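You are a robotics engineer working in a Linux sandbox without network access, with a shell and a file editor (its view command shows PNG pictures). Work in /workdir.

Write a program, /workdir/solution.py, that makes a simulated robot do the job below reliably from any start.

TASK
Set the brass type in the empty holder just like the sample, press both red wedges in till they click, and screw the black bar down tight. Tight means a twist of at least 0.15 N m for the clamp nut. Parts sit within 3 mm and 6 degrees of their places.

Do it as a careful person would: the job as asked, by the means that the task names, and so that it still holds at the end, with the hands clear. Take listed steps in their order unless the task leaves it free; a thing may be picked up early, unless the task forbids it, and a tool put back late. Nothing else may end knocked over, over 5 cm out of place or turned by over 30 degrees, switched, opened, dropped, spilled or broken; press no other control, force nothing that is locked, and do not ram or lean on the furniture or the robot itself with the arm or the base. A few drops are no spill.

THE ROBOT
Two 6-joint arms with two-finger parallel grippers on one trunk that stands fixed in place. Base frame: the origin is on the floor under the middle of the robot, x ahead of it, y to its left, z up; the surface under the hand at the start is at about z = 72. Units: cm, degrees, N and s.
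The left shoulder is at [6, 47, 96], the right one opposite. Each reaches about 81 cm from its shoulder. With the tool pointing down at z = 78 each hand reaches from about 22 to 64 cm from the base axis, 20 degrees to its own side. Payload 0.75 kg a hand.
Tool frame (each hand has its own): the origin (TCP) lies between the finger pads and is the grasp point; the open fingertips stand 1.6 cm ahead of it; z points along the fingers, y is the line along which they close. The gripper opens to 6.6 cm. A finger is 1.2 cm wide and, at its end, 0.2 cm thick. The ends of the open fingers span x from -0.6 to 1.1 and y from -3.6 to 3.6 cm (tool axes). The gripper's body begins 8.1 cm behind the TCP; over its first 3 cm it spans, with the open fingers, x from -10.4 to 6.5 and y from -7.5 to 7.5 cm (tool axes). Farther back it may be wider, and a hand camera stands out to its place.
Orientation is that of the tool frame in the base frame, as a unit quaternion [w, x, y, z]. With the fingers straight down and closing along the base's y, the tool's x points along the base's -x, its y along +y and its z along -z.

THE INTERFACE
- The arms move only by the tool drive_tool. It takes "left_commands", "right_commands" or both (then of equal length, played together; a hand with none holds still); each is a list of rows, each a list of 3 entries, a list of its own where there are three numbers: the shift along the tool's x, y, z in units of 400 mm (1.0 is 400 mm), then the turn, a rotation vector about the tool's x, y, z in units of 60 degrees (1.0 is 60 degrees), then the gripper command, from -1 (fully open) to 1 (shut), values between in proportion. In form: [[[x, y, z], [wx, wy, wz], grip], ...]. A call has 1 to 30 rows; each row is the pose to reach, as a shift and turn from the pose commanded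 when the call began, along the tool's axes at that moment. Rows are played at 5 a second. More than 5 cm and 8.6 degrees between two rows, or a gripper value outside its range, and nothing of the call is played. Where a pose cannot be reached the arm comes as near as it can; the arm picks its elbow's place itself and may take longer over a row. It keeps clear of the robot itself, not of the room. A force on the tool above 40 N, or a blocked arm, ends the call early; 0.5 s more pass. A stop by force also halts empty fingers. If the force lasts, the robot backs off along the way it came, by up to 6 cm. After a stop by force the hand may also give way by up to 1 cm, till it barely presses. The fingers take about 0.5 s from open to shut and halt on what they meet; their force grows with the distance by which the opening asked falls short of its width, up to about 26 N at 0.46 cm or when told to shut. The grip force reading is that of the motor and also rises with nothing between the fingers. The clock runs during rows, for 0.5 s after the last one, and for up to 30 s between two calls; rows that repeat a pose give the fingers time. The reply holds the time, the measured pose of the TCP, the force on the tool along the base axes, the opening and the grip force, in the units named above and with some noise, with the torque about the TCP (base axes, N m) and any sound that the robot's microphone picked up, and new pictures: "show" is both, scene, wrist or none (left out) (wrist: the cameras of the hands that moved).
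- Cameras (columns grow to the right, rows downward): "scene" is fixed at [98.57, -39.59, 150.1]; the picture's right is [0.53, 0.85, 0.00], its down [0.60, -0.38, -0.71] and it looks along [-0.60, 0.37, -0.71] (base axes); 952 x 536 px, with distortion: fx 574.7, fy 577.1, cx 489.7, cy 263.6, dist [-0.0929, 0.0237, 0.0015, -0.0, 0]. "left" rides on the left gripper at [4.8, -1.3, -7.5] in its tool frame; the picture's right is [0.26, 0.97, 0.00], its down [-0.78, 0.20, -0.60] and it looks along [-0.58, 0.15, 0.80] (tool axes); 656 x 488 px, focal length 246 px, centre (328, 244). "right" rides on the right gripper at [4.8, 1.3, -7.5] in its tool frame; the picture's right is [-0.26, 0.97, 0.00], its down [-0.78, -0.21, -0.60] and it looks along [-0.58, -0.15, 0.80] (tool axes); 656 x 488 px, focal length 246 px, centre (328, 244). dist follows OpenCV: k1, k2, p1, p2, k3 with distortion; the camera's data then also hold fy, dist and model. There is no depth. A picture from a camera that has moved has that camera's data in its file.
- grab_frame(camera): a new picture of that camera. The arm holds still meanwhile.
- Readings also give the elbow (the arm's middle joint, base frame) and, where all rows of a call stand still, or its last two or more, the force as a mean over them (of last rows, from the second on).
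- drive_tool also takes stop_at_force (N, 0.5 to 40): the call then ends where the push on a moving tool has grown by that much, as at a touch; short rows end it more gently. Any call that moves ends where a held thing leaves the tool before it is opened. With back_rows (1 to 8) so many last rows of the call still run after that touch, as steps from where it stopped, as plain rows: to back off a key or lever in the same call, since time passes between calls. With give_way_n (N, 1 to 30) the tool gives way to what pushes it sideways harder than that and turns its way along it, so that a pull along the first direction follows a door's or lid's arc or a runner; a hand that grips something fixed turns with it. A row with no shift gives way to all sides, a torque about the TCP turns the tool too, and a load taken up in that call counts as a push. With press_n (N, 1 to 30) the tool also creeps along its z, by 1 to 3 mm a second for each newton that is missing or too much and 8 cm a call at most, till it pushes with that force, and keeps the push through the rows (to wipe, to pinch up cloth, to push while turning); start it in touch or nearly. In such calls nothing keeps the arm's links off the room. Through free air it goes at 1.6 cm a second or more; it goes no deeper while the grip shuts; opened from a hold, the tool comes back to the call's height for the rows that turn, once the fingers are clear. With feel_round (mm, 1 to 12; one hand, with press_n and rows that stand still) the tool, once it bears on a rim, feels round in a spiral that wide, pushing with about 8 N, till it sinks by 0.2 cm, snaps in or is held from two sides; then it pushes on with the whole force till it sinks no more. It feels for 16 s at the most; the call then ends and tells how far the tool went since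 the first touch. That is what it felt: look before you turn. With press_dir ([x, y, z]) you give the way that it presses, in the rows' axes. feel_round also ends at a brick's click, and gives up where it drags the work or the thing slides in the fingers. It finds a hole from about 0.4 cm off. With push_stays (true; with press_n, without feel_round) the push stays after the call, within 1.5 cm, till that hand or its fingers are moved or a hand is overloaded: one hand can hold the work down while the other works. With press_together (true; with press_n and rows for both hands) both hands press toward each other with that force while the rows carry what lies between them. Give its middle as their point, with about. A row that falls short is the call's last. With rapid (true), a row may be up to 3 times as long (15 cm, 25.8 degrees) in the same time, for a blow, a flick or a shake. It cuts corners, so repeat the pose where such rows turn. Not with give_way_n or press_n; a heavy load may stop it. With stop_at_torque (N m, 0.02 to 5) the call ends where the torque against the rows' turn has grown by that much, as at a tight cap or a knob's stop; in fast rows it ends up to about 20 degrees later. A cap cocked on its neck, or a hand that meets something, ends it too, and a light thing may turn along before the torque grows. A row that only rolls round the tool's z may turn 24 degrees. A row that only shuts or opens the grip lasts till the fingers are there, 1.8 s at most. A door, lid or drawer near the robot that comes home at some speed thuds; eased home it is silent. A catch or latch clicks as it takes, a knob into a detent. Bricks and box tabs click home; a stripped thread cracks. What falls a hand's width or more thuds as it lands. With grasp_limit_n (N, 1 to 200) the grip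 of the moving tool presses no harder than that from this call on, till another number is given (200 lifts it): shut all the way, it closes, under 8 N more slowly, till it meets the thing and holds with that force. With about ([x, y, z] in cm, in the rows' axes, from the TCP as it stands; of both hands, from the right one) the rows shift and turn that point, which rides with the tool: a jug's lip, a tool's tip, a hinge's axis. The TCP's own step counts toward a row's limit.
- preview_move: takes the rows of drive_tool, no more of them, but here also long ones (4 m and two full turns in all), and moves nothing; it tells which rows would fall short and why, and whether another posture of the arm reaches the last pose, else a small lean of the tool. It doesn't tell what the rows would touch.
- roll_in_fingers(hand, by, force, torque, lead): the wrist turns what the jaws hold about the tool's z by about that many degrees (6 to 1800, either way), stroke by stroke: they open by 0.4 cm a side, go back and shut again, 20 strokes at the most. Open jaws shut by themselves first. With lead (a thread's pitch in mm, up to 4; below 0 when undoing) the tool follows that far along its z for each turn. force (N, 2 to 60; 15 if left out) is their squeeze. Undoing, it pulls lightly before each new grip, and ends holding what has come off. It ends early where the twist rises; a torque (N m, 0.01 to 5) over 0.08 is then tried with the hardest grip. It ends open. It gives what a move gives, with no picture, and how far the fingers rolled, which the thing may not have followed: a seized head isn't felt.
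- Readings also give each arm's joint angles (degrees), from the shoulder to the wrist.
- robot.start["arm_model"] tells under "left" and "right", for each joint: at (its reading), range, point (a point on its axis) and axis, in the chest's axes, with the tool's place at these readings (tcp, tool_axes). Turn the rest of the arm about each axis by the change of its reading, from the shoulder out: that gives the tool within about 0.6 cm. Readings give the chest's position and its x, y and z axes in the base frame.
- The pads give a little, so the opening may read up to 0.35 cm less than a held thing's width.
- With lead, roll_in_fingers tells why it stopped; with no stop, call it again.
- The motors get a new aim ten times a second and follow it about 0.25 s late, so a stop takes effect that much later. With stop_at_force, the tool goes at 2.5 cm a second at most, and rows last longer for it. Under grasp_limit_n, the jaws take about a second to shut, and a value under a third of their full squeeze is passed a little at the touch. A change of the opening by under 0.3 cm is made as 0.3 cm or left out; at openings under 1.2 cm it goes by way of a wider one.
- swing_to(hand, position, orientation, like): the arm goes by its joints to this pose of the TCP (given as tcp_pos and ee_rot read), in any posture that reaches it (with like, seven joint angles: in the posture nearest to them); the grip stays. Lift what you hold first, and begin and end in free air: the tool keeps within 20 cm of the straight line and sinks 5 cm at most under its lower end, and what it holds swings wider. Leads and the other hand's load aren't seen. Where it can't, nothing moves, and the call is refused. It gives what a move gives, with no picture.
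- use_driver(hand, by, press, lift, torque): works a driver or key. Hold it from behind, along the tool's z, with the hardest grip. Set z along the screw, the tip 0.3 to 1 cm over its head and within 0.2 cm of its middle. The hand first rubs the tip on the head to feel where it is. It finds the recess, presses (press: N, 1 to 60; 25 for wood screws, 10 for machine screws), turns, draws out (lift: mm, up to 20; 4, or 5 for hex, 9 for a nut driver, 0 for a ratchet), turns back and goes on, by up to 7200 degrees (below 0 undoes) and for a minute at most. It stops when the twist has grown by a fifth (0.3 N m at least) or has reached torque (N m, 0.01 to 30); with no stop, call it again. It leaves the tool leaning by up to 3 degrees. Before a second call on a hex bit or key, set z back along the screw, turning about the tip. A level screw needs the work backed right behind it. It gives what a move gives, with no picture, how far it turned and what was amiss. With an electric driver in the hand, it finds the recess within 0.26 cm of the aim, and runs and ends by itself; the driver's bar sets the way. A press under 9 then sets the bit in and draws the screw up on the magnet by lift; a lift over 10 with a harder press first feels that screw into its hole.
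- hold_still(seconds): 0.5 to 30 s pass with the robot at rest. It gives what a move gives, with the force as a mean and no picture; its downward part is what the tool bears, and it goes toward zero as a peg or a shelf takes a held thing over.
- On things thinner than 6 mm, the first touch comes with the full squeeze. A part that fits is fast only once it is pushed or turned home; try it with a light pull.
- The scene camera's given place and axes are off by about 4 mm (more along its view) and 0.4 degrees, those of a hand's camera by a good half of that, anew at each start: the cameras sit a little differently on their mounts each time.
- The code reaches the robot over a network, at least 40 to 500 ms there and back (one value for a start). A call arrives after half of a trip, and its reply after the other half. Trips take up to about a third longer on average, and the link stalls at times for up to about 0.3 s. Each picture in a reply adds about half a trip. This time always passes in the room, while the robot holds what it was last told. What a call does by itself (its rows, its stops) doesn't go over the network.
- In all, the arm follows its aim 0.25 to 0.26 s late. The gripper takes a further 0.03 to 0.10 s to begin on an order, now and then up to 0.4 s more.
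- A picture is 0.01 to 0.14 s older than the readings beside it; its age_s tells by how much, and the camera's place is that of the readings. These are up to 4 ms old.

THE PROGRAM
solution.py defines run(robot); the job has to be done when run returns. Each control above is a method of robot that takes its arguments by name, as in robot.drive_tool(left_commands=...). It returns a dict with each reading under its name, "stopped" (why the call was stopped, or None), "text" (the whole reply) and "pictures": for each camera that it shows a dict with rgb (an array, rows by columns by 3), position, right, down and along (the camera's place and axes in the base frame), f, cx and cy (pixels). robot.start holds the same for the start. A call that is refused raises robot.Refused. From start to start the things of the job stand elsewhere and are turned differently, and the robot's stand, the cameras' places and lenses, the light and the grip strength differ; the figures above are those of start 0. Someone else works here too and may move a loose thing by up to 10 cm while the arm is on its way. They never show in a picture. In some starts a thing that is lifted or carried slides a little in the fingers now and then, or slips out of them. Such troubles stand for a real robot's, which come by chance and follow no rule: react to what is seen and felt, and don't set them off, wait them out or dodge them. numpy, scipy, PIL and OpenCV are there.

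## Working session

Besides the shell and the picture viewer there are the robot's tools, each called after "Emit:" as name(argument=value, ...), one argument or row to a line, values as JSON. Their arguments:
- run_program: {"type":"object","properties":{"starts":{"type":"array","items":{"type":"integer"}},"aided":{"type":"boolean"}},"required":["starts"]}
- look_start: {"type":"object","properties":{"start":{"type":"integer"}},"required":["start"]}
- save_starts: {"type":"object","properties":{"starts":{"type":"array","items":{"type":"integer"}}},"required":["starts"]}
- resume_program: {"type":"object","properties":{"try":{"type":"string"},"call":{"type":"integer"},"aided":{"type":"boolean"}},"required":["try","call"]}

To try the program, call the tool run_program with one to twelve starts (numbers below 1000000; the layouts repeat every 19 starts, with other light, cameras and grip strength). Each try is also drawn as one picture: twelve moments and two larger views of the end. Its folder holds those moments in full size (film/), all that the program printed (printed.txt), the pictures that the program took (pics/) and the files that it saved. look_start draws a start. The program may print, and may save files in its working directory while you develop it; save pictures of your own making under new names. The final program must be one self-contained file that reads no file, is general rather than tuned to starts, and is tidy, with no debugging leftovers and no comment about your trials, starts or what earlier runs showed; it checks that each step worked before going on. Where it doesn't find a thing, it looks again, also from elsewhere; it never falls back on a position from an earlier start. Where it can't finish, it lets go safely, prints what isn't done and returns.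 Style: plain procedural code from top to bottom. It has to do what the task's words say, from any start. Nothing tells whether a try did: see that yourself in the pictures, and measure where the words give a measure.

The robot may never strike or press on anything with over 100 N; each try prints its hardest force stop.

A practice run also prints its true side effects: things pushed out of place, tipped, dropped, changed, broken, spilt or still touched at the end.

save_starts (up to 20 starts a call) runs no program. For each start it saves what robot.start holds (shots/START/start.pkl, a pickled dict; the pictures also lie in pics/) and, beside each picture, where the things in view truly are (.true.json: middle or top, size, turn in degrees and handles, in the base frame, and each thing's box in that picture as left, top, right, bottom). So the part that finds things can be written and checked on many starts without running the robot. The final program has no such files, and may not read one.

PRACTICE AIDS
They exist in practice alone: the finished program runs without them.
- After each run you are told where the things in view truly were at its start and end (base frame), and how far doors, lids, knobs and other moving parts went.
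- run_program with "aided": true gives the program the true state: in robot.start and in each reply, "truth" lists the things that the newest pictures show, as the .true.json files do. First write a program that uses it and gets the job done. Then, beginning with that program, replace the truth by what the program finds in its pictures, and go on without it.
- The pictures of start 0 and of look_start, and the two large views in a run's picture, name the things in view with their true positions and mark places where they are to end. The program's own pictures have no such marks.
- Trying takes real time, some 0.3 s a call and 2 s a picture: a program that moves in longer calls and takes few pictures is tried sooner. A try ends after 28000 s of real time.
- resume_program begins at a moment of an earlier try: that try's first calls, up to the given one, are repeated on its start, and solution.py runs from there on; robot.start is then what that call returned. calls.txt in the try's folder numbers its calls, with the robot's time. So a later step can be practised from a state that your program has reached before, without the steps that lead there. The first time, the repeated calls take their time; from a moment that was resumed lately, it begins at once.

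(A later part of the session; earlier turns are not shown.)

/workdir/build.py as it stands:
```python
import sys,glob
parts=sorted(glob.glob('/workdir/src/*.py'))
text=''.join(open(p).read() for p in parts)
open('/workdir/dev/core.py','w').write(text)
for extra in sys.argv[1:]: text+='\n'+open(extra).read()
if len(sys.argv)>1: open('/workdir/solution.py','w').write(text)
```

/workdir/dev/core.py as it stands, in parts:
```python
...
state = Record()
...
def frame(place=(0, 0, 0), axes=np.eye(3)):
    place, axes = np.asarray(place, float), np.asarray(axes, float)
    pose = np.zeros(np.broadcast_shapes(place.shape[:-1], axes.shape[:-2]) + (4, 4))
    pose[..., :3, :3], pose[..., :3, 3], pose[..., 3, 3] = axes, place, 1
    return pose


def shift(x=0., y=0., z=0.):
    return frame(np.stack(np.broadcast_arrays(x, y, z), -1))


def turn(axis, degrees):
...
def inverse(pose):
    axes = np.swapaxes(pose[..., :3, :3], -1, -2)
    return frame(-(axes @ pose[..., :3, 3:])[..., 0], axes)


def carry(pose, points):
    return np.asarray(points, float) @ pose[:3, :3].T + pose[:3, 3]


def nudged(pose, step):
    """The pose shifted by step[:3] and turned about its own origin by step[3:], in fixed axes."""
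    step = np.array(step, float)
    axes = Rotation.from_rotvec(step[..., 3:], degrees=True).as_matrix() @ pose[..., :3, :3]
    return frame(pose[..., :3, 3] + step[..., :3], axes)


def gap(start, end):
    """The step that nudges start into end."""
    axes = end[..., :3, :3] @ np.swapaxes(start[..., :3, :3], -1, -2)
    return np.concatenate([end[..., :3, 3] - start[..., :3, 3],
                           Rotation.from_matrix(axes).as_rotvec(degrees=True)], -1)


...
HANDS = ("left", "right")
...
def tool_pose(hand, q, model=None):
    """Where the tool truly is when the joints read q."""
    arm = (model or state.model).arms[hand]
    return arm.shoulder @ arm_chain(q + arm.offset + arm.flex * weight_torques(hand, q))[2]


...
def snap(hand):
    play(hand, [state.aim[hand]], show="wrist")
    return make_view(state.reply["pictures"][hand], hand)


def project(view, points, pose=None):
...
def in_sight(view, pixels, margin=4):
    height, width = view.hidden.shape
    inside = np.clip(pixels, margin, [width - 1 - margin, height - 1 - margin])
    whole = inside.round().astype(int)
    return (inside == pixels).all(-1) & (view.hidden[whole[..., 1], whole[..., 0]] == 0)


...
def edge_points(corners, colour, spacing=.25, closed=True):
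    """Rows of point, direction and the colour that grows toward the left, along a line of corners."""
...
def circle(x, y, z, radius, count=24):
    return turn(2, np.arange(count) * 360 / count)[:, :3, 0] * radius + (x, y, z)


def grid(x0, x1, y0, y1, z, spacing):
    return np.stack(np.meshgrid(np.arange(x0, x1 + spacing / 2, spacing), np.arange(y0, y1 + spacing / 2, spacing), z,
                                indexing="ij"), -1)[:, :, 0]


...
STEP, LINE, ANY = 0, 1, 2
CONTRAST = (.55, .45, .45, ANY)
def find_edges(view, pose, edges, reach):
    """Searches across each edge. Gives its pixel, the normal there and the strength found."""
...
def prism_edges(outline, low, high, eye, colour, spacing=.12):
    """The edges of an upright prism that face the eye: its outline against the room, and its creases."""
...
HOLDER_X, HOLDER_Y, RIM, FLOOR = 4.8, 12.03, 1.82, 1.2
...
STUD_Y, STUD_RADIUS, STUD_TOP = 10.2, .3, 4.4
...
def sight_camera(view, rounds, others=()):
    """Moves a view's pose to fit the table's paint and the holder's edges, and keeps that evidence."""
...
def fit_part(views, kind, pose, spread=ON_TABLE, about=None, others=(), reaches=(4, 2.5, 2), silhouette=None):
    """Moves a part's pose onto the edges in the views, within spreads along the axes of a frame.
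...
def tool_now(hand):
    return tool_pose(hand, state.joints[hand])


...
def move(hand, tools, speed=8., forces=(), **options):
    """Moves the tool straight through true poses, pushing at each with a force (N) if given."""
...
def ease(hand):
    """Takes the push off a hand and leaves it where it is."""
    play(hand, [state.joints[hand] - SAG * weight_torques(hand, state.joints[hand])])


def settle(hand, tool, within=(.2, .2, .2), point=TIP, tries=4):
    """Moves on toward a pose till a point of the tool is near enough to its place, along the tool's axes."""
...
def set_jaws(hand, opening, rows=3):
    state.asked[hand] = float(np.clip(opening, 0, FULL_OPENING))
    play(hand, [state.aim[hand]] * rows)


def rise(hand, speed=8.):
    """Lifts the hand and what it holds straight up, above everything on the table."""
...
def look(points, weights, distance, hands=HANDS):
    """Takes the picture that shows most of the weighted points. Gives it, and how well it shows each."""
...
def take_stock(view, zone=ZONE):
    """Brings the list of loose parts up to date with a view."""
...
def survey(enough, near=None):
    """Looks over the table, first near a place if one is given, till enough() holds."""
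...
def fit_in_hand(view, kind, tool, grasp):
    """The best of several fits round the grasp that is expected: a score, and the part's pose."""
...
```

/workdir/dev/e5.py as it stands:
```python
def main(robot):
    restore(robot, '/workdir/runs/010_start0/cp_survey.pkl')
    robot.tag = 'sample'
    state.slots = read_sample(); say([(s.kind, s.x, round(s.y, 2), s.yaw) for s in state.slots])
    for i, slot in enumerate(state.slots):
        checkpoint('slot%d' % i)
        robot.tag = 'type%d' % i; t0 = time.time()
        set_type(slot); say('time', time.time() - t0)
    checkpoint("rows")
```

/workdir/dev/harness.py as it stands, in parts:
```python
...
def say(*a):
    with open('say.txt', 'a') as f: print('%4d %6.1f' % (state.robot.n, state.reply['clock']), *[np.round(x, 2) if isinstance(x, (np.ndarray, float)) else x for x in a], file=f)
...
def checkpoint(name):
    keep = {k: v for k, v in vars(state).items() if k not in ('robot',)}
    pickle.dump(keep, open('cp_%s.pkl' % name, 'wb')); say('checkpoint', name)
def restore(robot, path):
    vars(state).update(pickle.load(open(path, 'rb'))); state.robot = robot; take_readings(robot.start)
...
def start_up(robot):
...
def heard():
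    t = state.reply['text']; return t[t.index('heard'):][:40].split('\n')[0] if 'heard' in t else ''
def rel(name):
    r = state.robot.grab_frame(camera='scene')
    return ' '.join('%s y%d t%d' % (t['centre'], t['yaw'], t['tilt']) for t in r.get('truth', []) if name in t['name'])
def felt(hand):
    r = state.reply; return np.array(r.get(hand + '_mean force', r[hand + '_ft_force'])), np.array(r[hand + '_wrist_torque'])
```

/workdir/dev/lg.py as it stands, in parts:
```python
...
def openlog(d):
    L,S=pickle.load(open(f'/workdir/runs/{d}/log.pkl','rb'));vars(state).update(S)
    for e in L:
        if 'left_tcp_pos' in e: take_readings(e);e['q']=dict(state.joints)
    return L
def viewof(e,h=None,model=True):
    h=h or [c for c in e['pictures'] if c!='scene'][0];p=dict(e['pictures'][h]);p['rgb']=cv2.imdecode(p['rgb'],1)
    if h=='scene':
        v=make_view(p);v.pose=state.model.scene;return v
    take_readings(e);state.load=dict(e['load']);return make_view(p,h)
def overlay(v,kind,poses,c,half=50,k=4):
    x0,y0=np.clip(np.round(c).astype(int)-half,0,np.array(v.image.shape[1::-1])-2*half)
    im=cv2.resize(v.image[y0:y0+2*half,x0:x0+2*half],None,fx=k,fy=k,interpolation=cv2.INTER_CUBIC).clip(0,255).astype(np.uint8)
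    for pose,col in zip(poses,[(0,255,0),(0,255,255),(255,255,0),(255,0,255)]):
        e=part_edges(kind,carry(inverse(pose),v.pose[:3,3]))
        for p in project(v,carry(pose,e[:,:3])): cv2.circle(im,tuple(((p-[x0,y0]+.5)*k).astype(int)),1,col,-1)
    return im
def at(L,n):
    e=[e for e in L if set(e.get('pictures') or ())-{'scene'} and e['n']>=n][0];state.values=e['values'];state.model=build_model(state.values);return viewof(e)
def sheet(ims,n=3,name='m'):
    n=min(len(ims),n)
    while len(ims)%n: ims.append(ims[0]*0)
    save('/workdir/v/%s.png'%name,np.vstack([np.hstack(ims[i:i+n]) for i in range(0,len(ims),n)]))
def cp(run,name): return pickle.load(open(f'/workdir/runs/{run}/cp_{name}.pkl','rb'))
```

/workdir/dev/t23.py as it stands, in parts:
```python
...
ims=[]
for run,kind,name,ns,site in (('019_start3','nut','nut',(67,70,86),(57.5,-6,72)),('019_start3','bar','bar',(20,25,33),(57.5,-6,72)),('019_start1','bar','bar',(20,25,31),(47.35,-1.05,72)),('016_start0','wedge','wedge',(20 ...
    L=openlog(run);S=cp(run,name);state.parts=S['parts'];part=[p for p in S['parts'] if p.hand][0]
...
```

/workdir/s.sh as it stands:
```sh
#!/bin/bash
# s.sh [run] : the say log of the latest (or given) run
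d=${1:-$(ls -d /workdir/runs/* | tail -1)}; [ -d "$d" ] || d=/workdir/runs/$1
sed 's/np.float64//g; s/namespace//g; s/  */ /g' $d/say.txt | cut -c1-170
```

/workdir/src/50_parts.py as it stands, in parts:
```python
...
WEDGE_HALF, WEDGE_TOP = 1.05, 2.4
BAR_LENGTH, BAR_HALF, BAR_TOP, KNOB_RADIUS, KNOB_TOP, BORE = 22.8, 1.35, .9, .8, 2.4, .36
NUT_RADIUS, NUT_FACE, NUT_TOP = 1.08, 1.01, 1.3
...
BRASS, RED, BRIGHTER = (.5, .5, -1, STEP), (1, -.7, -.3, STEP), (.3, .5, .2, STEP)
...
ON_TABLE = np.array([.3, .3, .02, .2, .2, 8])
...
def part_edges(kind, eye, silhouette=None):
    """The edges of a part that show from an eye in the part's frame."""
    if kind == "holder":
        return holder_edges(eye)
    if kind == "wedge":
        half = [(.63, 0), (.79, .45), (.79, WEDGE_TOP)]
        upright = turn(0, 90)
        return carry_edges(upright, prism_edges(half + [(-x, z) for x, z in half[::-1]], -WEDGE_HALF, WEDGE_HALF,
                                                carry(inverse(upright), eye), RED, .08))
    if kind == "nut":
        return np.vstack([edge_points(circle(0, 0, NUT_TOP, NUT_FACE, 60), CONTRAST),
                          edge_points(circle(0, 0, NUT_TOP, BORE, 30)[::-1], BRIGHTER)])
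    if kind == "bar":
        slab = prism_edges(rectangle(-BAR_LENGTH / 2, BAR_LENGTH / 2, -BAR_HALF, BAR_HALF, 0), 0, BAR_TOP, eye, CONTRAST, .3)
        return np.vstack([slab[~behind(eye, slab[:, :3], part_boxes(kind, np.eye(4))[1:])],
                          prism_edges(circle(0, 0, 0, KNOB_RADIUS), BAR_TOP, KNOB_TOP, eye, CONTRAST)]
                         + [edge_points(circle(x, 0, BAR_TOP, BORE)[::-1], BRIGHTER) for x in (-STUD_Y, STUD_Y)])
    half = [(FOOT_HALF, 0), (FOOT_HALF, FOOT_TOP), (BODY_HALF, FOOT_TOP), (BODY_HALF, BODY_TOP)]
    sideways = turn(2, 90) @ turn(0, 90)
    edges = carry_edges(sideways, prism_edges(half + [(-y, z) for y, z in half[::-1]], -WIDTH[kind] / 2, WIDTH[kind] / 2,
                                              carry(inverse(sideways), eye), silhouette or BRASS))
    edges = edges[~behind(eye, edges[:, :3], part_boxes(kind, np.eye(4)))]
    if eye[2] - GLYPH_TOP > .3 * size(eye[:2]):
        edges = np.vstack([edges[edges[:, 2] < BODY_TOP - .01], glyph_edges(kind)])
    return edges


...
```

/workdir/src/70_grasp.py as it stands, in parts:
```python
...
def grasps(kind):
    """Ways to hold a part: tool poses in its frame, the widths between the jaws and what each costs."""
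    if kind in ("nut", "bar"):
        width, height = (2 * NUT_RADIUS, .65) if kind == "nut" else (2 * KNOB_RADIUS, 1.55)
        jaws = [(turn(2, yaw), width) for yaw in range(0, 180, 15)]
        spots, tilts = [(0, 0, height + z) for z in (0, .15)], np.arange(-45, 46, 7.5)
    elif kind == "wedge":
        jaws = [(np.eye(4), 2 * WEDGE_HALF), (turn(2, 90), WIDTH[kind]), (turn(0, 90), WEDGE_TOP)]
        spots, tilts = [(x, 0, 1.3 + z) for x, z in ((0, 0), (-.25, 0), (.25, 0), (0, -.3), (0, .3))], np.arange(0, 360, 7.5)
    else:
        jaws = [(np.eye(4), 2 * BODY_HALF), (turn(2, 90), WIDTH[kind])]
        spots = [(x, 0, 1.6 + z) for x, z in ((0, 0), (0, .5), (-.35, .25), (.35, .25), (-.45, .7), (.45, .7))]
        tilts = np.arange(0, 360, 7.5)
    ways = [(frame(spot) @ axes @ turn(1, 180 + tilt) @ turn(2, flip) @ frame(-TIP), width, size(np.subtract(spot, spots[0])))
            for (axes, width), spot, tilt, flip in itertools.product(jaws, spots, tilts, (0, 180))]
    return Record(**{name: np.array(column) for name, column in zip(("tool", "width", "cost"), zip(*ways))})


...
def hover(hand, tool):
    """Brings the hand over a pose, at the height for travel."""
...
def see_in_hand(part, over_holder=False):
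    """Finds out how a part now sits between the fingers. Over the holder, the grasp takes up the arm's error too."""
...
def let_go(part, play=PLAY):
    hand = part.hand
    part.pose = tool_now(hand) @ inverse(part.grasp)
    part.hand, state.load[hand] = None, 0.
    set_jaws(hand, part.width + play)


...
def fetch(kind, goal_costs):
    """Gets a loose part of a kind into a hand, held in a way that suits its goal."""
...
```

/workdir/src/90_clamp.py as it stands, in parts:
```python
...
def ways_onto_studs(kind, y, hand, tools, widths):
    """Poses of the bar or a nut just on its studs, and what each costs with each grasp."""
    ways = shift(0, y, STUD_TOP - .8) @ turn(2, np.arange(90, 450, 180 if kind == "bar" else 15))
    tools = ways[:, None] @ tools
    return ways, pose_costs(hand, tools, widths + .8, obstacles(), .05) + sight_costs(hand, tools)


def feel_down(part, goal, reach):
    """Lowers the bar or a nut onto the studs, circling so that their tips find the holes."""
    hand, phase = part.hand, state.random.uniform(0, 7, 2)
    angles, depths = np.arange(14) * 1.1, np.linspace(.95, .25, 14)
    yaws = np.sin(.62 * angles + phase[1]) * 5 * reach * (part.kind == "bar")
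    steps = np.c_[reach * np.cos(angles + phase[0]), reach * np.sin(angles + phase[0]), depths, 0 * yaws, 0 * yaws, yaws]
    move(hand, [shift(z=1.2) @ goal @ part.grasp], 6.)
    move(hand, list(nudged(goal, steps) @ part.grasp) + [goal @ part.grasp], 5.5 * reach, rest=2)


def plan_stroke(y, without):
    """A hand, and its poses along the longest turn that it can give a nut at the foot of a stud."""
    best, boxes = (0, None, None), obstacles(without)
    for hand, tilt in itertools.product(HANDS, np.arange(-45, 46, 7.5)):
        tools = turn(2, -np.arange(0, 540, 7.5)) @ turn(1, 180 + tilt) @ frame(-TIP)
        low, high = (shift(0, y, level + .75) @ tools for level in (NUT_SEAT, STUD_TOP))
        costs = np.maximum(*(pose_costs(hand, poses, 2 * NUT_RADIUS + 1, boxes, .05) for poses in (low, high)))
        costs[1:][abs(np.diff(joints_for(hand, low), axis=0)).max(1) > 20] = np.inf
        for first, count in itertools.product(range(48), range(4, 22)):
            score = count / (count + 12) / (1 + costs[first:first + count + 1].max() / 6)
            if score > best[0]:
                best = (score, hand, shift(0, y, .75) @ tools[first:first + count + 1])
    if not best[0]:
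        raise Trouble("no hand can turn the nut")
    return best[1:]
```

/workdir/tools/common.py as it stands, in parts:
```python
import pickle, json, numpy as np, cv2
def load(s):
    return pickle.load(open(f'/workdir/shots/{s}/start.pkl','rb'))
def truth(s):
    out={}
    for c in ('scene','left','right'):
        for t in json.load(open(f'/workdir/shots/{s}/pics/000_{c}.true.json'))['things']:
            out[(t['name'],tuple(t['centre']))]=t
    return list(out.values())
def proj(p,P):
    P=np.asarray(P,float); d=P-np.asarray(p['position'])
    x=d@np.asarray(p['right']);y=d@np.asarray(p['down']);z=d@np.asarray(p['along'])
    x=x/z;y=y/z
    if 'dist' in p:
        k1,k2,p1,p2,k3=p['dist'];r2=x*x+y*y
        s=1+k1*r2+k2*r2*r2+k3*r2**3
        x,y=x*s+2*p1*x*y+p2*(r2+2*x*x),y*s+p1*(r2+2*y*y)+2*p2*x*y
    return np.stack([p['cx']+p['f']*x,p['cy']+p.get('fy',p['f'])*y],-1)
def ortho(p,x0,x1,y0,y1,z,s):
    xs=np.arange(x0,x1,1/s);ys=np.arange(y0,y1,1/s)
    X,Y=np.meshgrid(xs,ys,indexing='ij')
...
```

View /workdir/v/m.png

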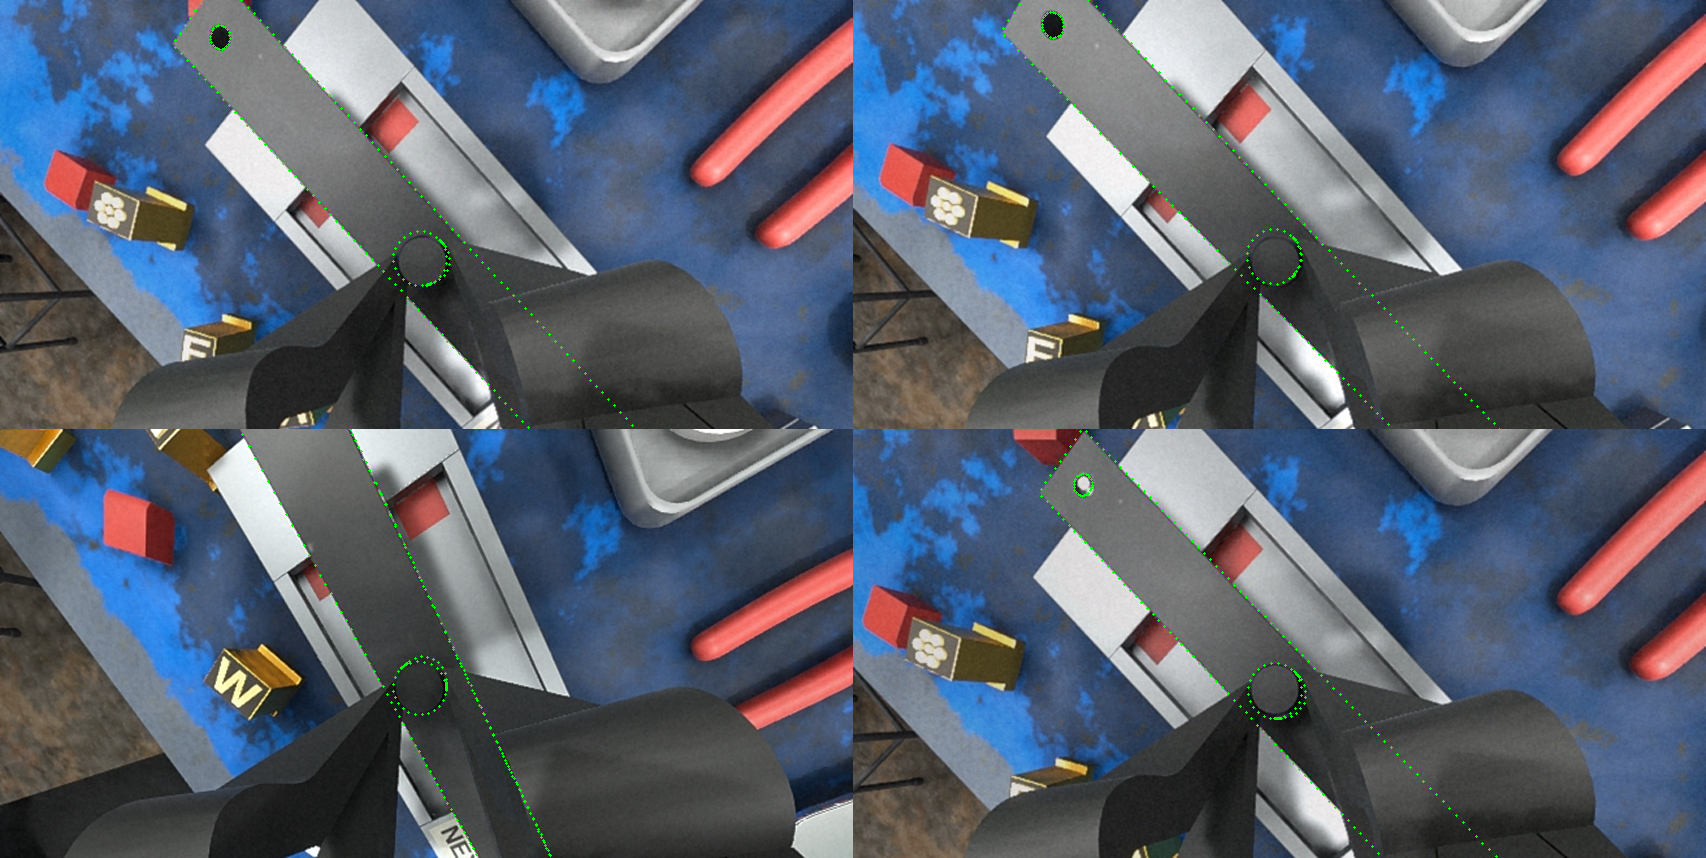

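```bash
cd /workdir && cat > dev/t27.py <<'EOF'
from lg import *
core.say=lambda *a:None
ims=[]
for run,ns in (('020_start3',(20,27)),('020_start1',(24,30))):
    L=openlog(run);S=cp(run,'bar');part=[p for p in S['parts'] if p.hand][0];p0=[p for p in cp(run,'survey')['parts'] if p.kind=='bar'][0]
    for i,n in enumerate(ns):
        v=at(L,n);tool=tool_pose(part.hand,v.joints)
        pose=fit_in_hand(v,'bar',tool,part.grasp)[1] if i else fit_part([v],'bar',p0.pose,reaches=(8,5,3,2))[0]
        c=project(v,carry(pose,(0,0,2)))
        ims+= [overlay(v,'bar',[],c,36,5),overlay(v,'bar',[pose],c,36,5)]
sheet(ims,4)
EOF
cd dev && python t27.py
```

```text
(no output)
```

View /workdir/v/m.png

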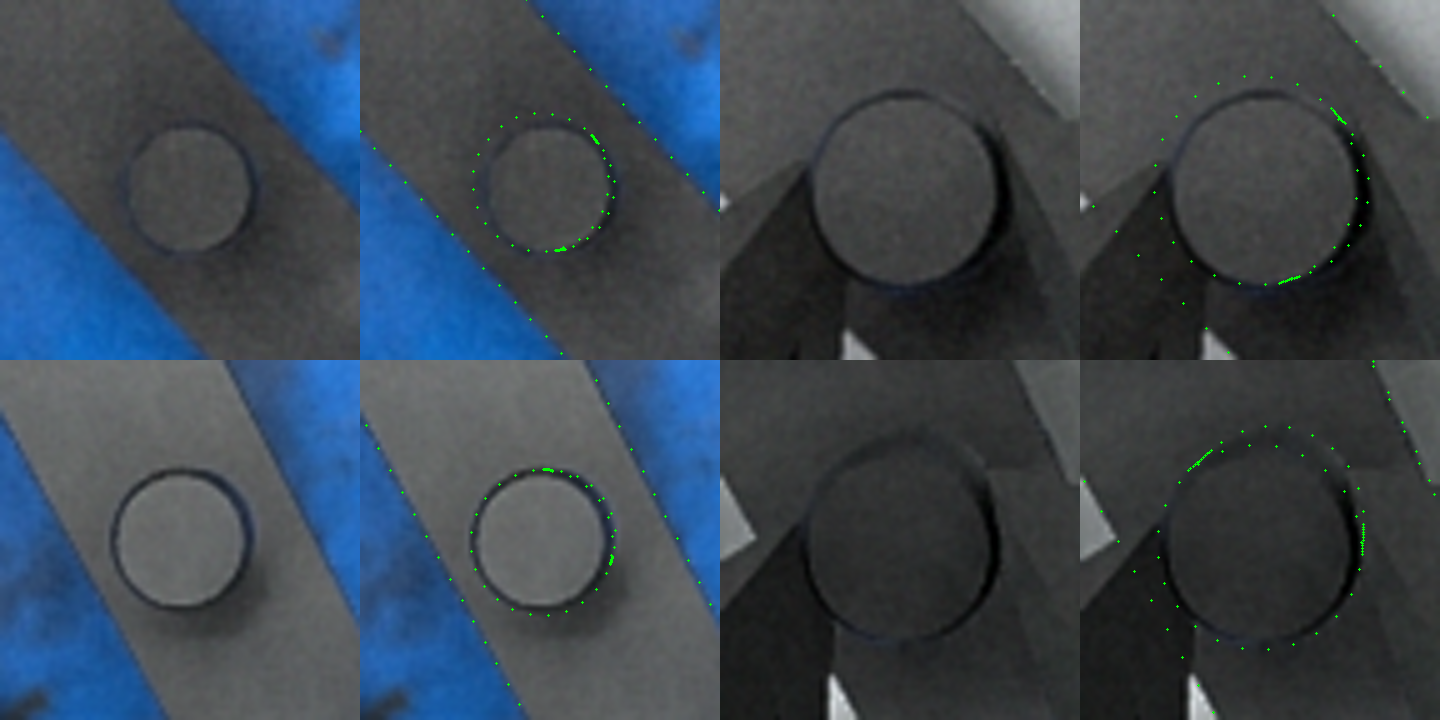

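```bash
cd /workdir && python - <<'EOF'
p='src/50_parts.py';s=open(p).read()
s=s.replace("""                          prism_edges(circle(0, 0, 0, KNOB_RADIUS), BAR_TOP, KNOB_TOP, eye, CONTRAST)]
                         + [edge_points(circle(x, 0, BAR_TOP, BORE)[::-1], BRIGHTER) for x in (-STUD_Y, STUD_Y)])""",
"""                          edge_points(circle(0, 0, KNOB_TOP, KNOB_FACE, 40), (.8, .8, .4, STEP))]
                         + [edge_points(circle(x, 0, BAR_TOP, BORE)[::-1], BRIGHTER) for x in (-STUD_Y, STUD_Y)])""")
s=s.replace("BAR_LENGTH, BAR_HALF, BAR_TOP, KNOB_RADIUS, KNOB_TOP, BORE = 22.8, 1.35, .9, .8, 2.4, .36",
"BAR_LENGTH, BAR_HALF, BAR_TOP, BORE = 22.8, 1.35, .9, .36\nKNOB_RADIUS, KNOB_FACE, KNOB_TOP = .8, .74, 2.4")
open(p,'w').write(s)
EOF
python build.py; cat > dev/t27.py <<'EOF'
from lg import *
core.say=lambda *a:None
ims=[]
for run,ns in (('020_start3',(20,27)),('020_start1',(24,30))):
    L=openlog(run);S=cp(run,'bar');part=[p for p in S['parts'] if p.hand][0];p0=[p for p in cp(run,'survey')['parts'] if p.kind=='bar'][0]
    for i,n in enumerate(ns):
        v=at(L,n);tool=tool_pose(part.hand,v.joints)
        if i:
            p=tool@inverse(part.grasp);p=frame(p[:3,3])@turn(2,np.degrees(np.arctan2(p[1,0],p[0,0])));g=inverse(p)@tool
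            sc,pose=fit_in_hand(v,'bar',tool,g)
        else: pose,sc,_=fit_part([v],'bar',p0.pose,ON_TABLE*[1,1,4,2,2,1],reaches=(8,5,3,2))
        print(run,n,sc,pose[:3,3],np.degrees(pose[2,:2]))
        for x in (0,-10.5,10.5):
            c=project(v,carry(pose,(x,0,2 if x==0 else .9)))
            if in_sight(v,c[None])[0] or x==0: ims+= [overlay(v,'bar',[pose],c,36,5)]
sheet(ims,4)
EOF
cd dev && python t27.py
```

```text
020_start3 20 0.9302325581395349 [ -7.88 -27.43   0.09] [ 0.11 -0.11]
020_start3 27 0.6329191386973604 [-0.4  -0.15  5.18] [ 0.21 -0.02]
020_start1 24 0.9558232931726908 [ -6.17 -30.47   0.07] [0.11 0.08]
020_start1 30 0.6051504217935486 [-0.17 -0.22  5.52] [-3.22  0.03]
```

View /workdir/v/m.png

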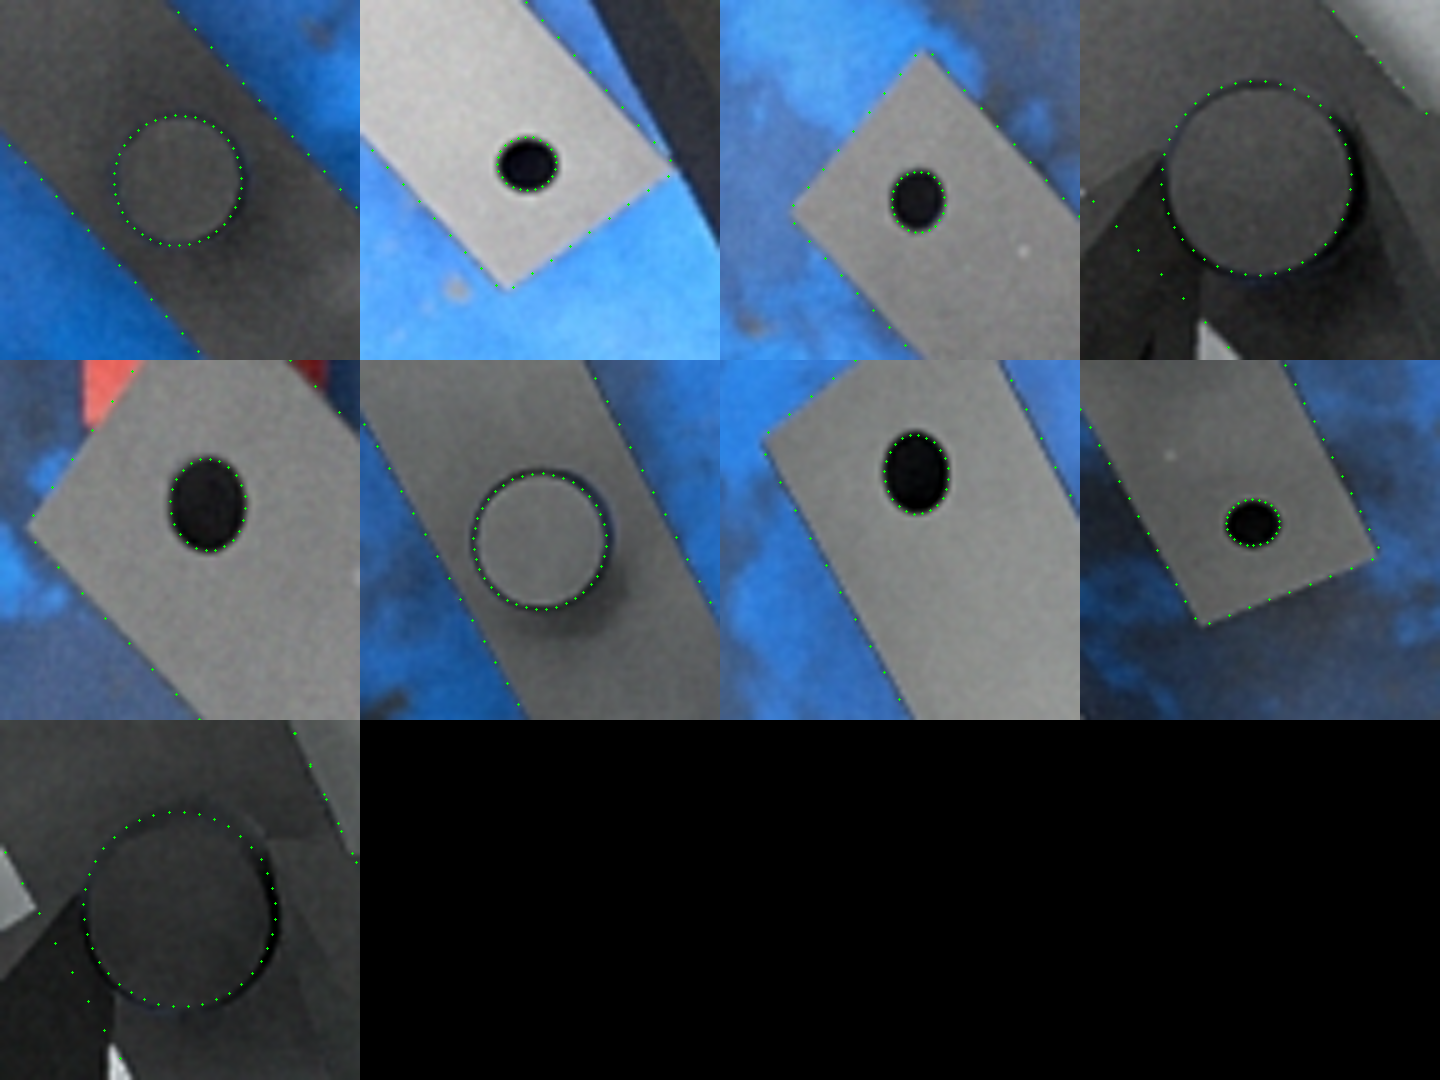

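```bash
cd /workdir && cat > dev/t28.py <<'EOF'
from lg import *
core.say=lambda *a:None
from scipy.optimize import least_squares
def circ(v,pose,x,z,r,col,rev):
    p=np.array([x,0.,r])
    for reach in (4,3,2,1.5):
        c=circle(p[0],p[1],z,p[2],40);e=edge_points(c[::-1] if rev else c,col)
        f,n,s=find_edges(v,pose,e,reach);g=s>8
        if g.sum()<25: return None
        u=(e[:,:2]-p[:2])/p[2]
        p=least_squares(lambda q:((project(v,carry(pose,np.c_[q[:2]+u*q[2],np.full(len(u),z)]))-f)*n).sum(1)[g],p,loss='cauchy',f_scale=.4).x
    return p
for run in ('020_start3','020_start1','019_start3','019_start1','010_start0'):
    L=openlog(run);p0=[p for p in cp(run,'survey')['parts'] if p.kind=='bar'][0]
    for e in L[:32]:
        if not set(e.get('pictures') or ())-{'scene'}: continue
        v=viewof(e)
        if v.opening<5: continue
        pts=carry(p0.pose,[(-10.2,0,.9),(10.2,0,.9),(0,0,2.4)])
        if not in_sight(v,project(v,pts),10).all(): continue
        state.evidence=[];sight_camera(v,((5,0),(3,0)))
        pose,sh,_=fit_part([v],'bar',p0.pose,reaches=(8,5,3,2))
        a,b,k=circ(v,pose,-10.2,.9,.38,BRIGHTER,1),circ(v,pose,10.2,.9,.38,BRIGHTER,1),circ(v,pose,0,2.4,.74,(.8,.8,.4,STEP),0)
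        print(run,e['n'],'%.2f'%sh,'eye',carry(inverse(pose),v.pose[:3,3]),'z %.2f'%pose[2,3],a,b,k)
EOF
cd dev && python t28.py
```

```text
020_start3 5 0.91 eye [13.77  2.85 24.31] z -0.01 [-10.26   0.04   0.3 ] [10.21  0.02  0.35] [0.07 0.05 0.68]
020_start3 11 0.90 eye [ 7.22 -1.54 21.34] z 0.00 [-10.27  -0.03   0.34] [10.3  -0.01  0.33] [ 0.09 -0.04  0.67]
020_start3 15 0.99 eye [28.08 -1.22 19.91] z -0.01 [-10.26   0.     0.31] [10.18 -0.01  0.34] [ 0.07 -0.02  0.7 ]
020_start3 21 0.92 eye [-1.27 -0.75 16.73] z 0.01 [-10.26   0.01   0.36] [10.26 -0.01  0.35] [-0.02 -0.02  0.69]
020_start1 5 0.80 eye [ 8.69 -5.29 24.37] z 0.01 [-10.24   0.     0.34] [10.22  0.    0.34] [ 0.04 -0.04  0.68]
020_start1 7 0.98 eye [18.   10.37 24.57] z 0.00 [-10.25  -0.01   0.3 ] [10.2  -0.    0.32] [0.02 0.03 0.7 ]
020_start1 13 0.86 eye [ 7.11  3.49 24.49] z 0.00 [-10.26   0.07   0.31] [10.23 -0.03  0.34] [0.03 0.05 0.68]
020_start1 15 0.88 eye [24.42  3.46 24.73] z 0.00 [-10.27  -0.     0.31] [10.18  0.03  0.33] [0.05 0.02 0.7 ]
020_start1 25 0.90 eye [-0.05  1.32 16.34] z 0.02 [-10.25  -0.     0.37] [10.29 -0.01  0.35] [0.02 0.   0.7 ]
019_start3 5 0.93 eye [13.75  2.83 24.4 ] z -0.01 [-10.24   0.04   0.29] [10.22  0.02  0.35] [0.05 0.06 0.68]
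019_start3 14 0.90 eye [-1.47 -0.91 16.48] z 0.01 [-10.26   0.     0.36] [10.27 -0.01  0.36] [-0.02 -0.02  0.69]
019_start1 5 0.82 eye [ 8.64 -5.36 24.33] z 0.01 [-10.24   0.01   0.34] [10.22 -0.    0.35] [ 0.03 -0.04  0.68]
019_start1 7 0.97 eye [18.01 10.45 24.54] z 0.00 [-10.26   0.     0.29] [10.18 -0.    0.32] [0.02 0.03 0.7 ]
010_start0 12 0.97 eye [20.44 -2.18 25.01] z -0.01 [-10.27  -0.03   0.29] [10.18 -0.01  0.32] [ 0.07 -0.04  0.69]
010_start0 20 0.91 eye [24.36  0.75 24.59] z 0.00 [-10.28   0.03   0.28] [10.18  0.02  0.3 ] [0.1  0.04 0.67]
010_start0 28 0.94 eye [-2.56 -6.15 24.29] z 0.00 [-10.22   0.01   0.32] [10.24  0.02  0.29] [-0.02 -0.06  0.67]
```

```bash
cd /workdir && sed -i 's/BAR_LENGTH, BAR_HALF, BAR_TOP, BORE = 22.8, 1.35, .9, .36/BAR_LENGTH, BAR_HALF, BAR_TOP, BORE = 22.8, 1.35, 1., .36/; s/KNOB_RADIUS, KNOB_FACE, KNOB_TOP = .8, .74, 2.4/KNOB_RADIUS, KNOB_FACE, KNOB_TOP = .8, .71, 2.4/' src/50_parts.py && sed -i 's/(2 \* KNOB_RADIUS, 1.55)/(2 * KNOB_RADIUS, 1.6)/' src/70_grasp.py && python build.py && cd dev && sed -i 's/,10.2,.9/,10.2,1./g; s/-10.2,.9/-10.2,1./g' t28.py && python t28.py | head -9; python t27.py; cd ..
python - <<'EOF'
p='/workdir/src/90_clamp.py';s=open(p).read()
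old=s[s.index('def feel_down'):s.index('def plan_stroke')]
new='''def feel_down(part, goal, reach):
    """Lowers the bar or a nut onto the studs, circling and swivelling so that their tips find the holes."""
    hand, phase = part.hand, state.random.uniform(0, 7, 2)
    angles, depths = np.arange(26) * 1.1, np.linspace(.95, .25, 26)
    yaws = np.sin(.62 * angles + phase[1]) * np.linspace(.1, 1.3, 26)**2 * (part.kind == "bar")
    steps = np.c_[reach * np.cos(angles + phase[0]), reach * np.sin(angles + phase[0]), depths, 0 * yaws, 0 * yaws, yaws]
    move(hand, [shift(z=1.2) @ goal @ part.grasp], 6.)
    move(hand, list(nudged(goal, steps) @ part.grasp) + [shift(z=.2) @ goal @ part.grasp], 5.5 * reach, rest=2)


'''
open(p,'w').write(s.replace(old,new))
EOF
cat > dev/e7.py <<'EOF'
def count(kind): return sum(p.kind == kind for p in state.parts)
def trials(kind, y, n):
    part = fetch(kind, lambda hand, tools, widths: ways_onto_studs(kind, y, hand, tools, widths)[1].min(0)); hand = part.hand
    ways, costs = ways_onto_studs(kind, y, hand, part.grasp[None], np.array([part.width])); goal = ways[costs.argmin()]
    hover(hand, goal @ part.grasp); see_in_hand(part, True); checkpoint(kind)
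    for k in range(n + 5):
        feel_down(part, goal, .1); h = heard(); f = felt(hand); z = (tool_now(hand) @ inverse(part.grasp))[2, 3]; g = part.grasp
        see_in_hand(part, True); tops = carry(part.pose, [(-STUD_Y, 0, 0), (STUD_Y, 0, 0)] if kind == 'bar' else [(0, 0, 0)])[:, 2]
        say('TRY', kind, float(z), tops, gap(goal, part.pose), h, *f, rel(kind)[-60:]); part.grasp = g
        if k >= n - 1 and tops.max() < STUD_TOP - .25: break
        if kind == 'nut': checkpoint('nut%d' % k); return
        move(hand, [shift(z=1.6) @ tool_now(hand)], 4.); see_in_hand(part, True)
    if kind == 'nut': return
    move(hand, [shift(z=-.2) @ goal @ part.grasp], 4.)
    ease(hand); let_go(part, .8); h = heard(); rise(hand); set_jaws(hand, 6.6); snap(hand); part.placed = True; say('released', h, rel(kind))
    return part
def main(robot):
    start_up(robot)
    survey(lambda: count('bar') and count('nut') > 1, np.array([-8, -20, 2.]))
    for hand in HANDS: take_stock(look(grid(0, 0, -10, 10, 2, 2)[0], np.ones(11), 20, [hand])[0])
    checkpoint('survey')
    trials('bar', 0, 6).pose = shift(z=RIM) @ turn(2, 90)
    checkpoint('nuts')
    trials('nut', -STUD_Y, 1)
    checkpoint('screw')
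EOF
python build.py dev/harness.py dev/e7.py
```

```text
020_start3 5 0.86 eye [13.79  2.83 24.29] z -0.01 [-10.2    0.04   0.3 ] [10.21  0.03  0.35] [0.05 0.04 0.68]
020_start3 11 0.96 eye [ 7.19 -1.53 21.34] z -0.00 [-10.24  -0.03   0.34] [10.24 -0.02  0.33] [ 0.05 -0.04  0.67]
020_start3 15 1.00 eye [28.05 -1.21 19.83] z -0.01 [-10.2    0.01   0.31] [10.22 -0.01  0.34] [-0.01 -0.01  0.7 ]
020_start3 21 0.99 eye [-1.26 -0.74 16.76] z -0.01 [-10.21   0.01   0.36] [10.21 -0.01  0.35] [-0.01 -0.01  0.69]
020_start1 5 0.92 eye [ 8.72 -5.26 24.36] z -0.00 [-10.21   0.     0.34] [10.19  0.    0.34] [ 0.02 -0.02  0.68]
020_start1 7 0.99 eye [18.03 10.32 24.54] z -0.00 [-10.19   0.01   0.3 ] [10.21  0.    0.32] [-0.   0.   0.7]
020_start1 13 0.89 eye [ 7.12  3.47 24.49] z -0.00 [-10.21   0.06   0.31] [10.21 -0.03  0.34] [0.02 0.03 0.68]
020_start1 15 0.86 eye [24.42  3.44 24.68] z -0.00 [-10.2   -0.     0.31] [10.21  0.03  0.33] [0.   0.01 0.7 ]
020_start1 25 0.92 eye [-0.08  1.32 16.36] z 0.00 [-10.21  -0.01   0.37] [10.21 -0.01  0.35] [ 0.   -0.01  0.7 ]
020_start3 20 0.9922480620155039 [ -7.87 -27.43   0.  ] [ 0.07 -0.06]
020_start3 27 0.7769509348982084 [-0.4  -0.18  5.09] [ 0.31 -0.03]
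020_start1 24 0.9838709677419355 [ -6.17 -30.47  -0.02] [0.11 0.07]
020_start1 30 0.640815269316201 [-0.17 -0.26  5.42] [-3.3   0.06]
```

Emit:
run_program(
  starts=[1,3],
  aided=true,
)

```text
start 1: the program ran to its end; ended at 128 s after 48 calls; force stops 0; side effects: none; picture: runs/022_start1/film.png
truly, at the start (base frame, cm): letter k type middle [38.2, 29.0, 73.6], turned 27.0 degrees; letter e type middle [55.3, 38.6, 73.6], turned -100.0 degrees; letter e type middle [42.8, 12.6, 73.6], turned -177.0 degrees; letter p type middle [55.8, 33.7, 73.6], turned 156.0 degrees; letter s type middle [42.9, 27.2, 73.6], turned 11.0 degrees; flower type middle [44.3, 36.4, 73.6], turned 82.0 degrees; letter w type middle [39.0, 2.7, 73.6], turned -70.0 degrees; letter a type middle [47.2, 15.8, 73.6], turned 137.0 degrees; letter r type middle [48.9, 39.0, 73.6], turned 88.0 degrees; letter m type middle [47.7, 27.1, 73.6], turned -2.0 degrees; flower type middle [35.7, 18.2, 73.6], turned 4.0 degrees; clamp bar middle [41.5, -31.4, 73.2], turned -92.0 degrees; red wedge middle [34.5, -11.2, 72.8], turned 21.0 degrees; clamp nut middle [32.1, -4.1, 72.7], turned 33.0 degrees; red wedge middle [37.8, 11.8, 72.8], turned 44.0 degrees; clamp nut middle [36.5, -6.5, 72.7], turned 23.0 degrees
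truly, at the end (base frame, cm): letter k type middle [38.2, 29.0, 73.6], turned 27.0 degrees; letter e type middle [55.3, 38.6, 73.6], turned -100.0 degrees; letter e type middle [42.8, 12.6, 73.6], turned -177.0 degrees; letter p type middle [55.8, 33.7, 73.6], turned 156.0 degrees; letter s type middle [42.9, 27.2, 73.6], turned 11.0 degrees; flower type middle [44.3, 36.4, 73.6], turned 82.0 degrees; letter w type middle [39.0, 2.7, 73.6], turned -70.0 degrees; letter a type middle [47.2, 15.8, 73.6], turned 137.0 degrees; letter r type middle [48.9, 39.0, 73.6], turned 88.0 degrees; letter m type middle [47.7, 27.1, 73.6], turned -2.0 degrees; flower type middle [35.7, 18.2, 73.6], turned 4.0 degrees; clamp bar middle [47.3, -0.9, 76.4], turned 89.0 degrees; clamp nut middle [32.1, -4.1, 72.7], turned 33.0 degrees; red wedge middle [37.8, 11.8, 72.8], turned 44.0 degrees; clamp nut middle [36.5, -6.5, 72.7], turned 23.0 degrees; gasket ring middle [62.9, 4.2, 72.7]
Traceback (most recent call last):
  File "solution.py", line 1501, in run
    try: main(Spy(robot))
         ~~~~^^^^^^^^^^^^
  File "solution.py", line 1546, in main
    trials('bar', 0, 6).pose = shift(z=RIM) @ turn(2, 90)
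    ~~~~~~^^^^^^^^^^^^^
  File "solution.py", line 1532, in trials
    see_in_hand(part, True); tops = carry(part.pose, [(-STUD_Y, 0, 0), (STUD_Y, 0, 0)] if kind == 'bar' else [(0, 0, 0)])[:, 2]
    ~~~~~~~~~~~^^^^^^^^^^^^
  File "solution.py", line 1231, in see_in_hand
    raise Trouble("the " + part.kind + " is not in the hand as it should be")
<run_path>.Trouble: the bar is not in the hand as it should be

start 3: the program ran to its end; ended at 105 s after 38 calls; force stops 0; side effects: ty bar is still touched; picture: runs/022_start3/film.png
truly, at the start (base frame, cm): letter k type middle [47.2, -6.5, 73.6], turned -32.0 degrees; letter e type middle [45.5, -1.2, 73.6], turned 123.0 degrees; letter e type middle [46.1, 28.8, 73.6], turned -161.0 degrees; letter p type middle [41.9, 22.2, 73.6], turned -179.0 degrees; letter s type middle [50.7, 24.7, 73.6], turned 175.0 degrees; flower type middle [58.2, 16.1, 73.6], turned -18.0 degrees; letter w type middle [57.1, 32.5, 73.6], turned 178.0 degrees; letter a type middle [63.9, 17.3, 73.6], turned -30.0 degrees; letter r type middle [58.9, 21.6, 73.6], turned -71.0 degrees; letter m type middle [48.9, 33.8, 73.6], turned 38.0 degrees; flower type middle [47.4, 6.4, 73.6], turned -66.0 degrees; clamp bar middle [49.6, -33.4, 73.2], turned -87.0 degrees; red wedge middle [57.9, 10.7, 72.8], turned 41.0 degrees; clamp nut middle [45.6, -14.2, 72.7], turned 94.0 degrees; red wedge middle [45.3, 11.1, 72.8], turned -165.0 degrees; clamp nut middle [44.8, -30.7, 72.7], turned -20.0 degrees
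truly, at the end (base frame, cm): letter k type middle [47.2, -6.5, 73.6], turned -32.0 degrees; letter e type middle [45.5, -1.2, 73.6], turned 123.0 degrees; letter e type middle [46.1, 28.8, 73.6], turned -161.0 degrees; letter p type middle [41.9, 22.2, 73.6], turned -179.0 degrees; letter s type middle [50.7, 24.7, 73.6], turned 175.0 degrees; flower type middle [58.2, 16.1, 73.6], turned -18.0 degrees; letter w type middle [57.1, 32.5, 73.6], turned 178.0 degrees; letter a type middle [63.9, 17.3, 73.6], turned -30.0 degrees; letter r type middle [58.9, 21.6, 73.6], turned -71.0 degrees; letter m type middle [48.9, 33.8, 73.6], turned 38.0 degrees; flower type middle [47.4, 6.4, 73.6], turned -66.0 degrees; clamp bar middle [57.1, -6.1, 76.5], turned -88.0 degrees; red wedge middle [57.9, 10.7, 72.8], turned 41.0 degrees; clamp nut middle [45.6, -14.2, 72.7], turned 94.0 degrees; red wedge middle [45.3, 11.1, 72.8], turned -165.0 degrees; clamp nut middle [44.8, -30.7, 72.7], turned -20.0 degrees
Traceback (most recent call last):
  File "solution.py", line 1501, in run
    try: main(Spy(robot))
         ~~~~^^^^^^^^^^^^
  File "solution.py", line 1546, in main
    trials('bar', 0, 6).pose = shift(z=RIM) @ turn(2, 90)
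    ~~~~~~^^^^^^^^^^^^^
  File "solution.py", line 1532, in trials
    see_in_hand(part, True); tops = carry(part.pose, [(-STUD_Y, 0, 0), (STUD_Y, 0, 0)] if kind == 'bar' else [(0, 0, 0)])[:, 2]
    ~~~~~~~~~~~^^^^^^^^^^^^
  File "solution.py", line 1231, in see_in_hand
    raise Trouble("the " + part.kind + " is not in the hand as it should be")
<run_path>.Trouble: the bar is not in the hand as it should be
```

```bash
cd /workdir && ./s.sh 022_start1 | grep -v holder | tail -14; ./s.sh 022_start3 | grep -v holder| tail -8
```

```text
 23 63.7 checkpoint survey
 23 63.7 plan bar right 1.08 [ -6.03 -30.44 -0.01 -0.02 -0.02 87.55] tilt 22.49 False
 30 84.0 in hand bar 0.66 1.54 [ 0.01 0.08 0.03 -0.17 0.66 0.73]
 30 84.0 checkpoint bar
 34 95.8 in hand bar 0.78 1.54 [-0.05 -0.08 0.08 -2.05 -3.98 2.61]
 35 95.8 TRY bar 3.56 [2.7 4.13] [-0.39 -0.04 -0.18 -4.02 0.17 -2.43] [ 3.44 4.05 -4.69] [-0.06 0.05 0.08] [47.1, -1.0, 76.8] y87 t4
 37 99.9 in hand bar 0.36 1.54 [-0.06 -0.09 0.3 -2.09 -0.83 4.7 ]
 41 112.5 in hand bar 0.74 1.54 [ 0.07 -0.02 -0.05 -0.9 -2.45 1.21]
 42 112.5 TRY bar 3.53 [3.08 4.06] [-0.34 -0.02 -0.03 -2.75 0.52 -1.38] [-2.27 -0.11 -4.7 ] [-0.06 -0.05 -0.16] [47.2, -1.0, 77.1] y89 t4
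 44 116.6 in hand bar 0.35 1.54 [-0.01 -0.07 0.33 -2.08 -0.61 4.84]
 48 128.0 in hand bar 0.31 0.0 [-0.44 -0.13 -0.01 -0.6 0. 1.42]
 19 59.3 checkpoint survey
 19 59.3 plan bar right 1.54 [ -7.85 -27.45 -0.01 -0.02 -0.05 93.11] tilt 30.04 False
 27 78.5 in hand bar 0.77 1.54 [-0.05 -0.03 0.08 0.36 0.71 0.05]
 27 78.5 checkpoint bar
 31 89.5 in hand bar 0.75 1.54 [ 0.01 -0.04 0.03 0.19 0.3 -0.14]
 32 89.5 TRY bar 3.45 [3.41 3.48] [-0.08 -0.07 -0.15 0.21 0.15 -0.04] [-0.38 0.8 -4.21] [ 0.01 0.01 -0.21] [57.4, -6.1, 76.7] y-90 t1
 34 93.1 in hand bar 0.45 1.54 [ 0.1 -0.01 -0. 1.73 2.58 -0.17]
 38 104.6 in hand bar 0.22 1.54 [-0.07 0.01 0.39 0.7 -0.21 -1.7 ]
```

```bash
cd /workdir && cat > dev/e8.py <<'EOF'
def main(robot):
    restore(robot, '/workdir/runs/019_start3/cp_nuts.pkl')
    y = -STUD_Y
    part = fetch('nut', lambda hand, tools, widths: ways_onto_studs('nut', y, hand, tools, widths)[1].min(0)); hand = part.hand
    ways, costs = ways_onto_studs('nut', y, hand, part.grasp[None], np.array([part.width])); goal = ways[costs.argmin()]
    hover(hand, goal @ part.grasp); see_in_hand(part, True); say(rel('nut')); checkpoint('nut')
    for k in range(8):
        move(hand, [shift(z=1.2) @ goal @ part.grasp], 6.)
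        settle(hand, shift(z=1.1) @ goal @ part.grasp, (.06, .06, .1))
        a = gap(goal, tool_now(hand) @ inverse(part.grasp))
        move(hand, [shift(z=.3) @ goal @ part.grasp], 3., rest=3); h = heard(); f = felt(hand)
        say('TRY', a[:3], gap(goal, tool_now(hand) @ inverse(part.grasp))[:3], h, *f, rel('nut')[-30:])
        checkpoint('try%d' % k)
        g = part.grasp
        see_in_hand(part, True); say(gap(goal, part.pose))
        part.grasp = g
        move(hand, [shift(z=1.2) @ tool_now(hand)], 4.); see_in_hand(part, True)
EOF
python build.py dev/harness.py dev/e8.py
```

```text
(no output)
```

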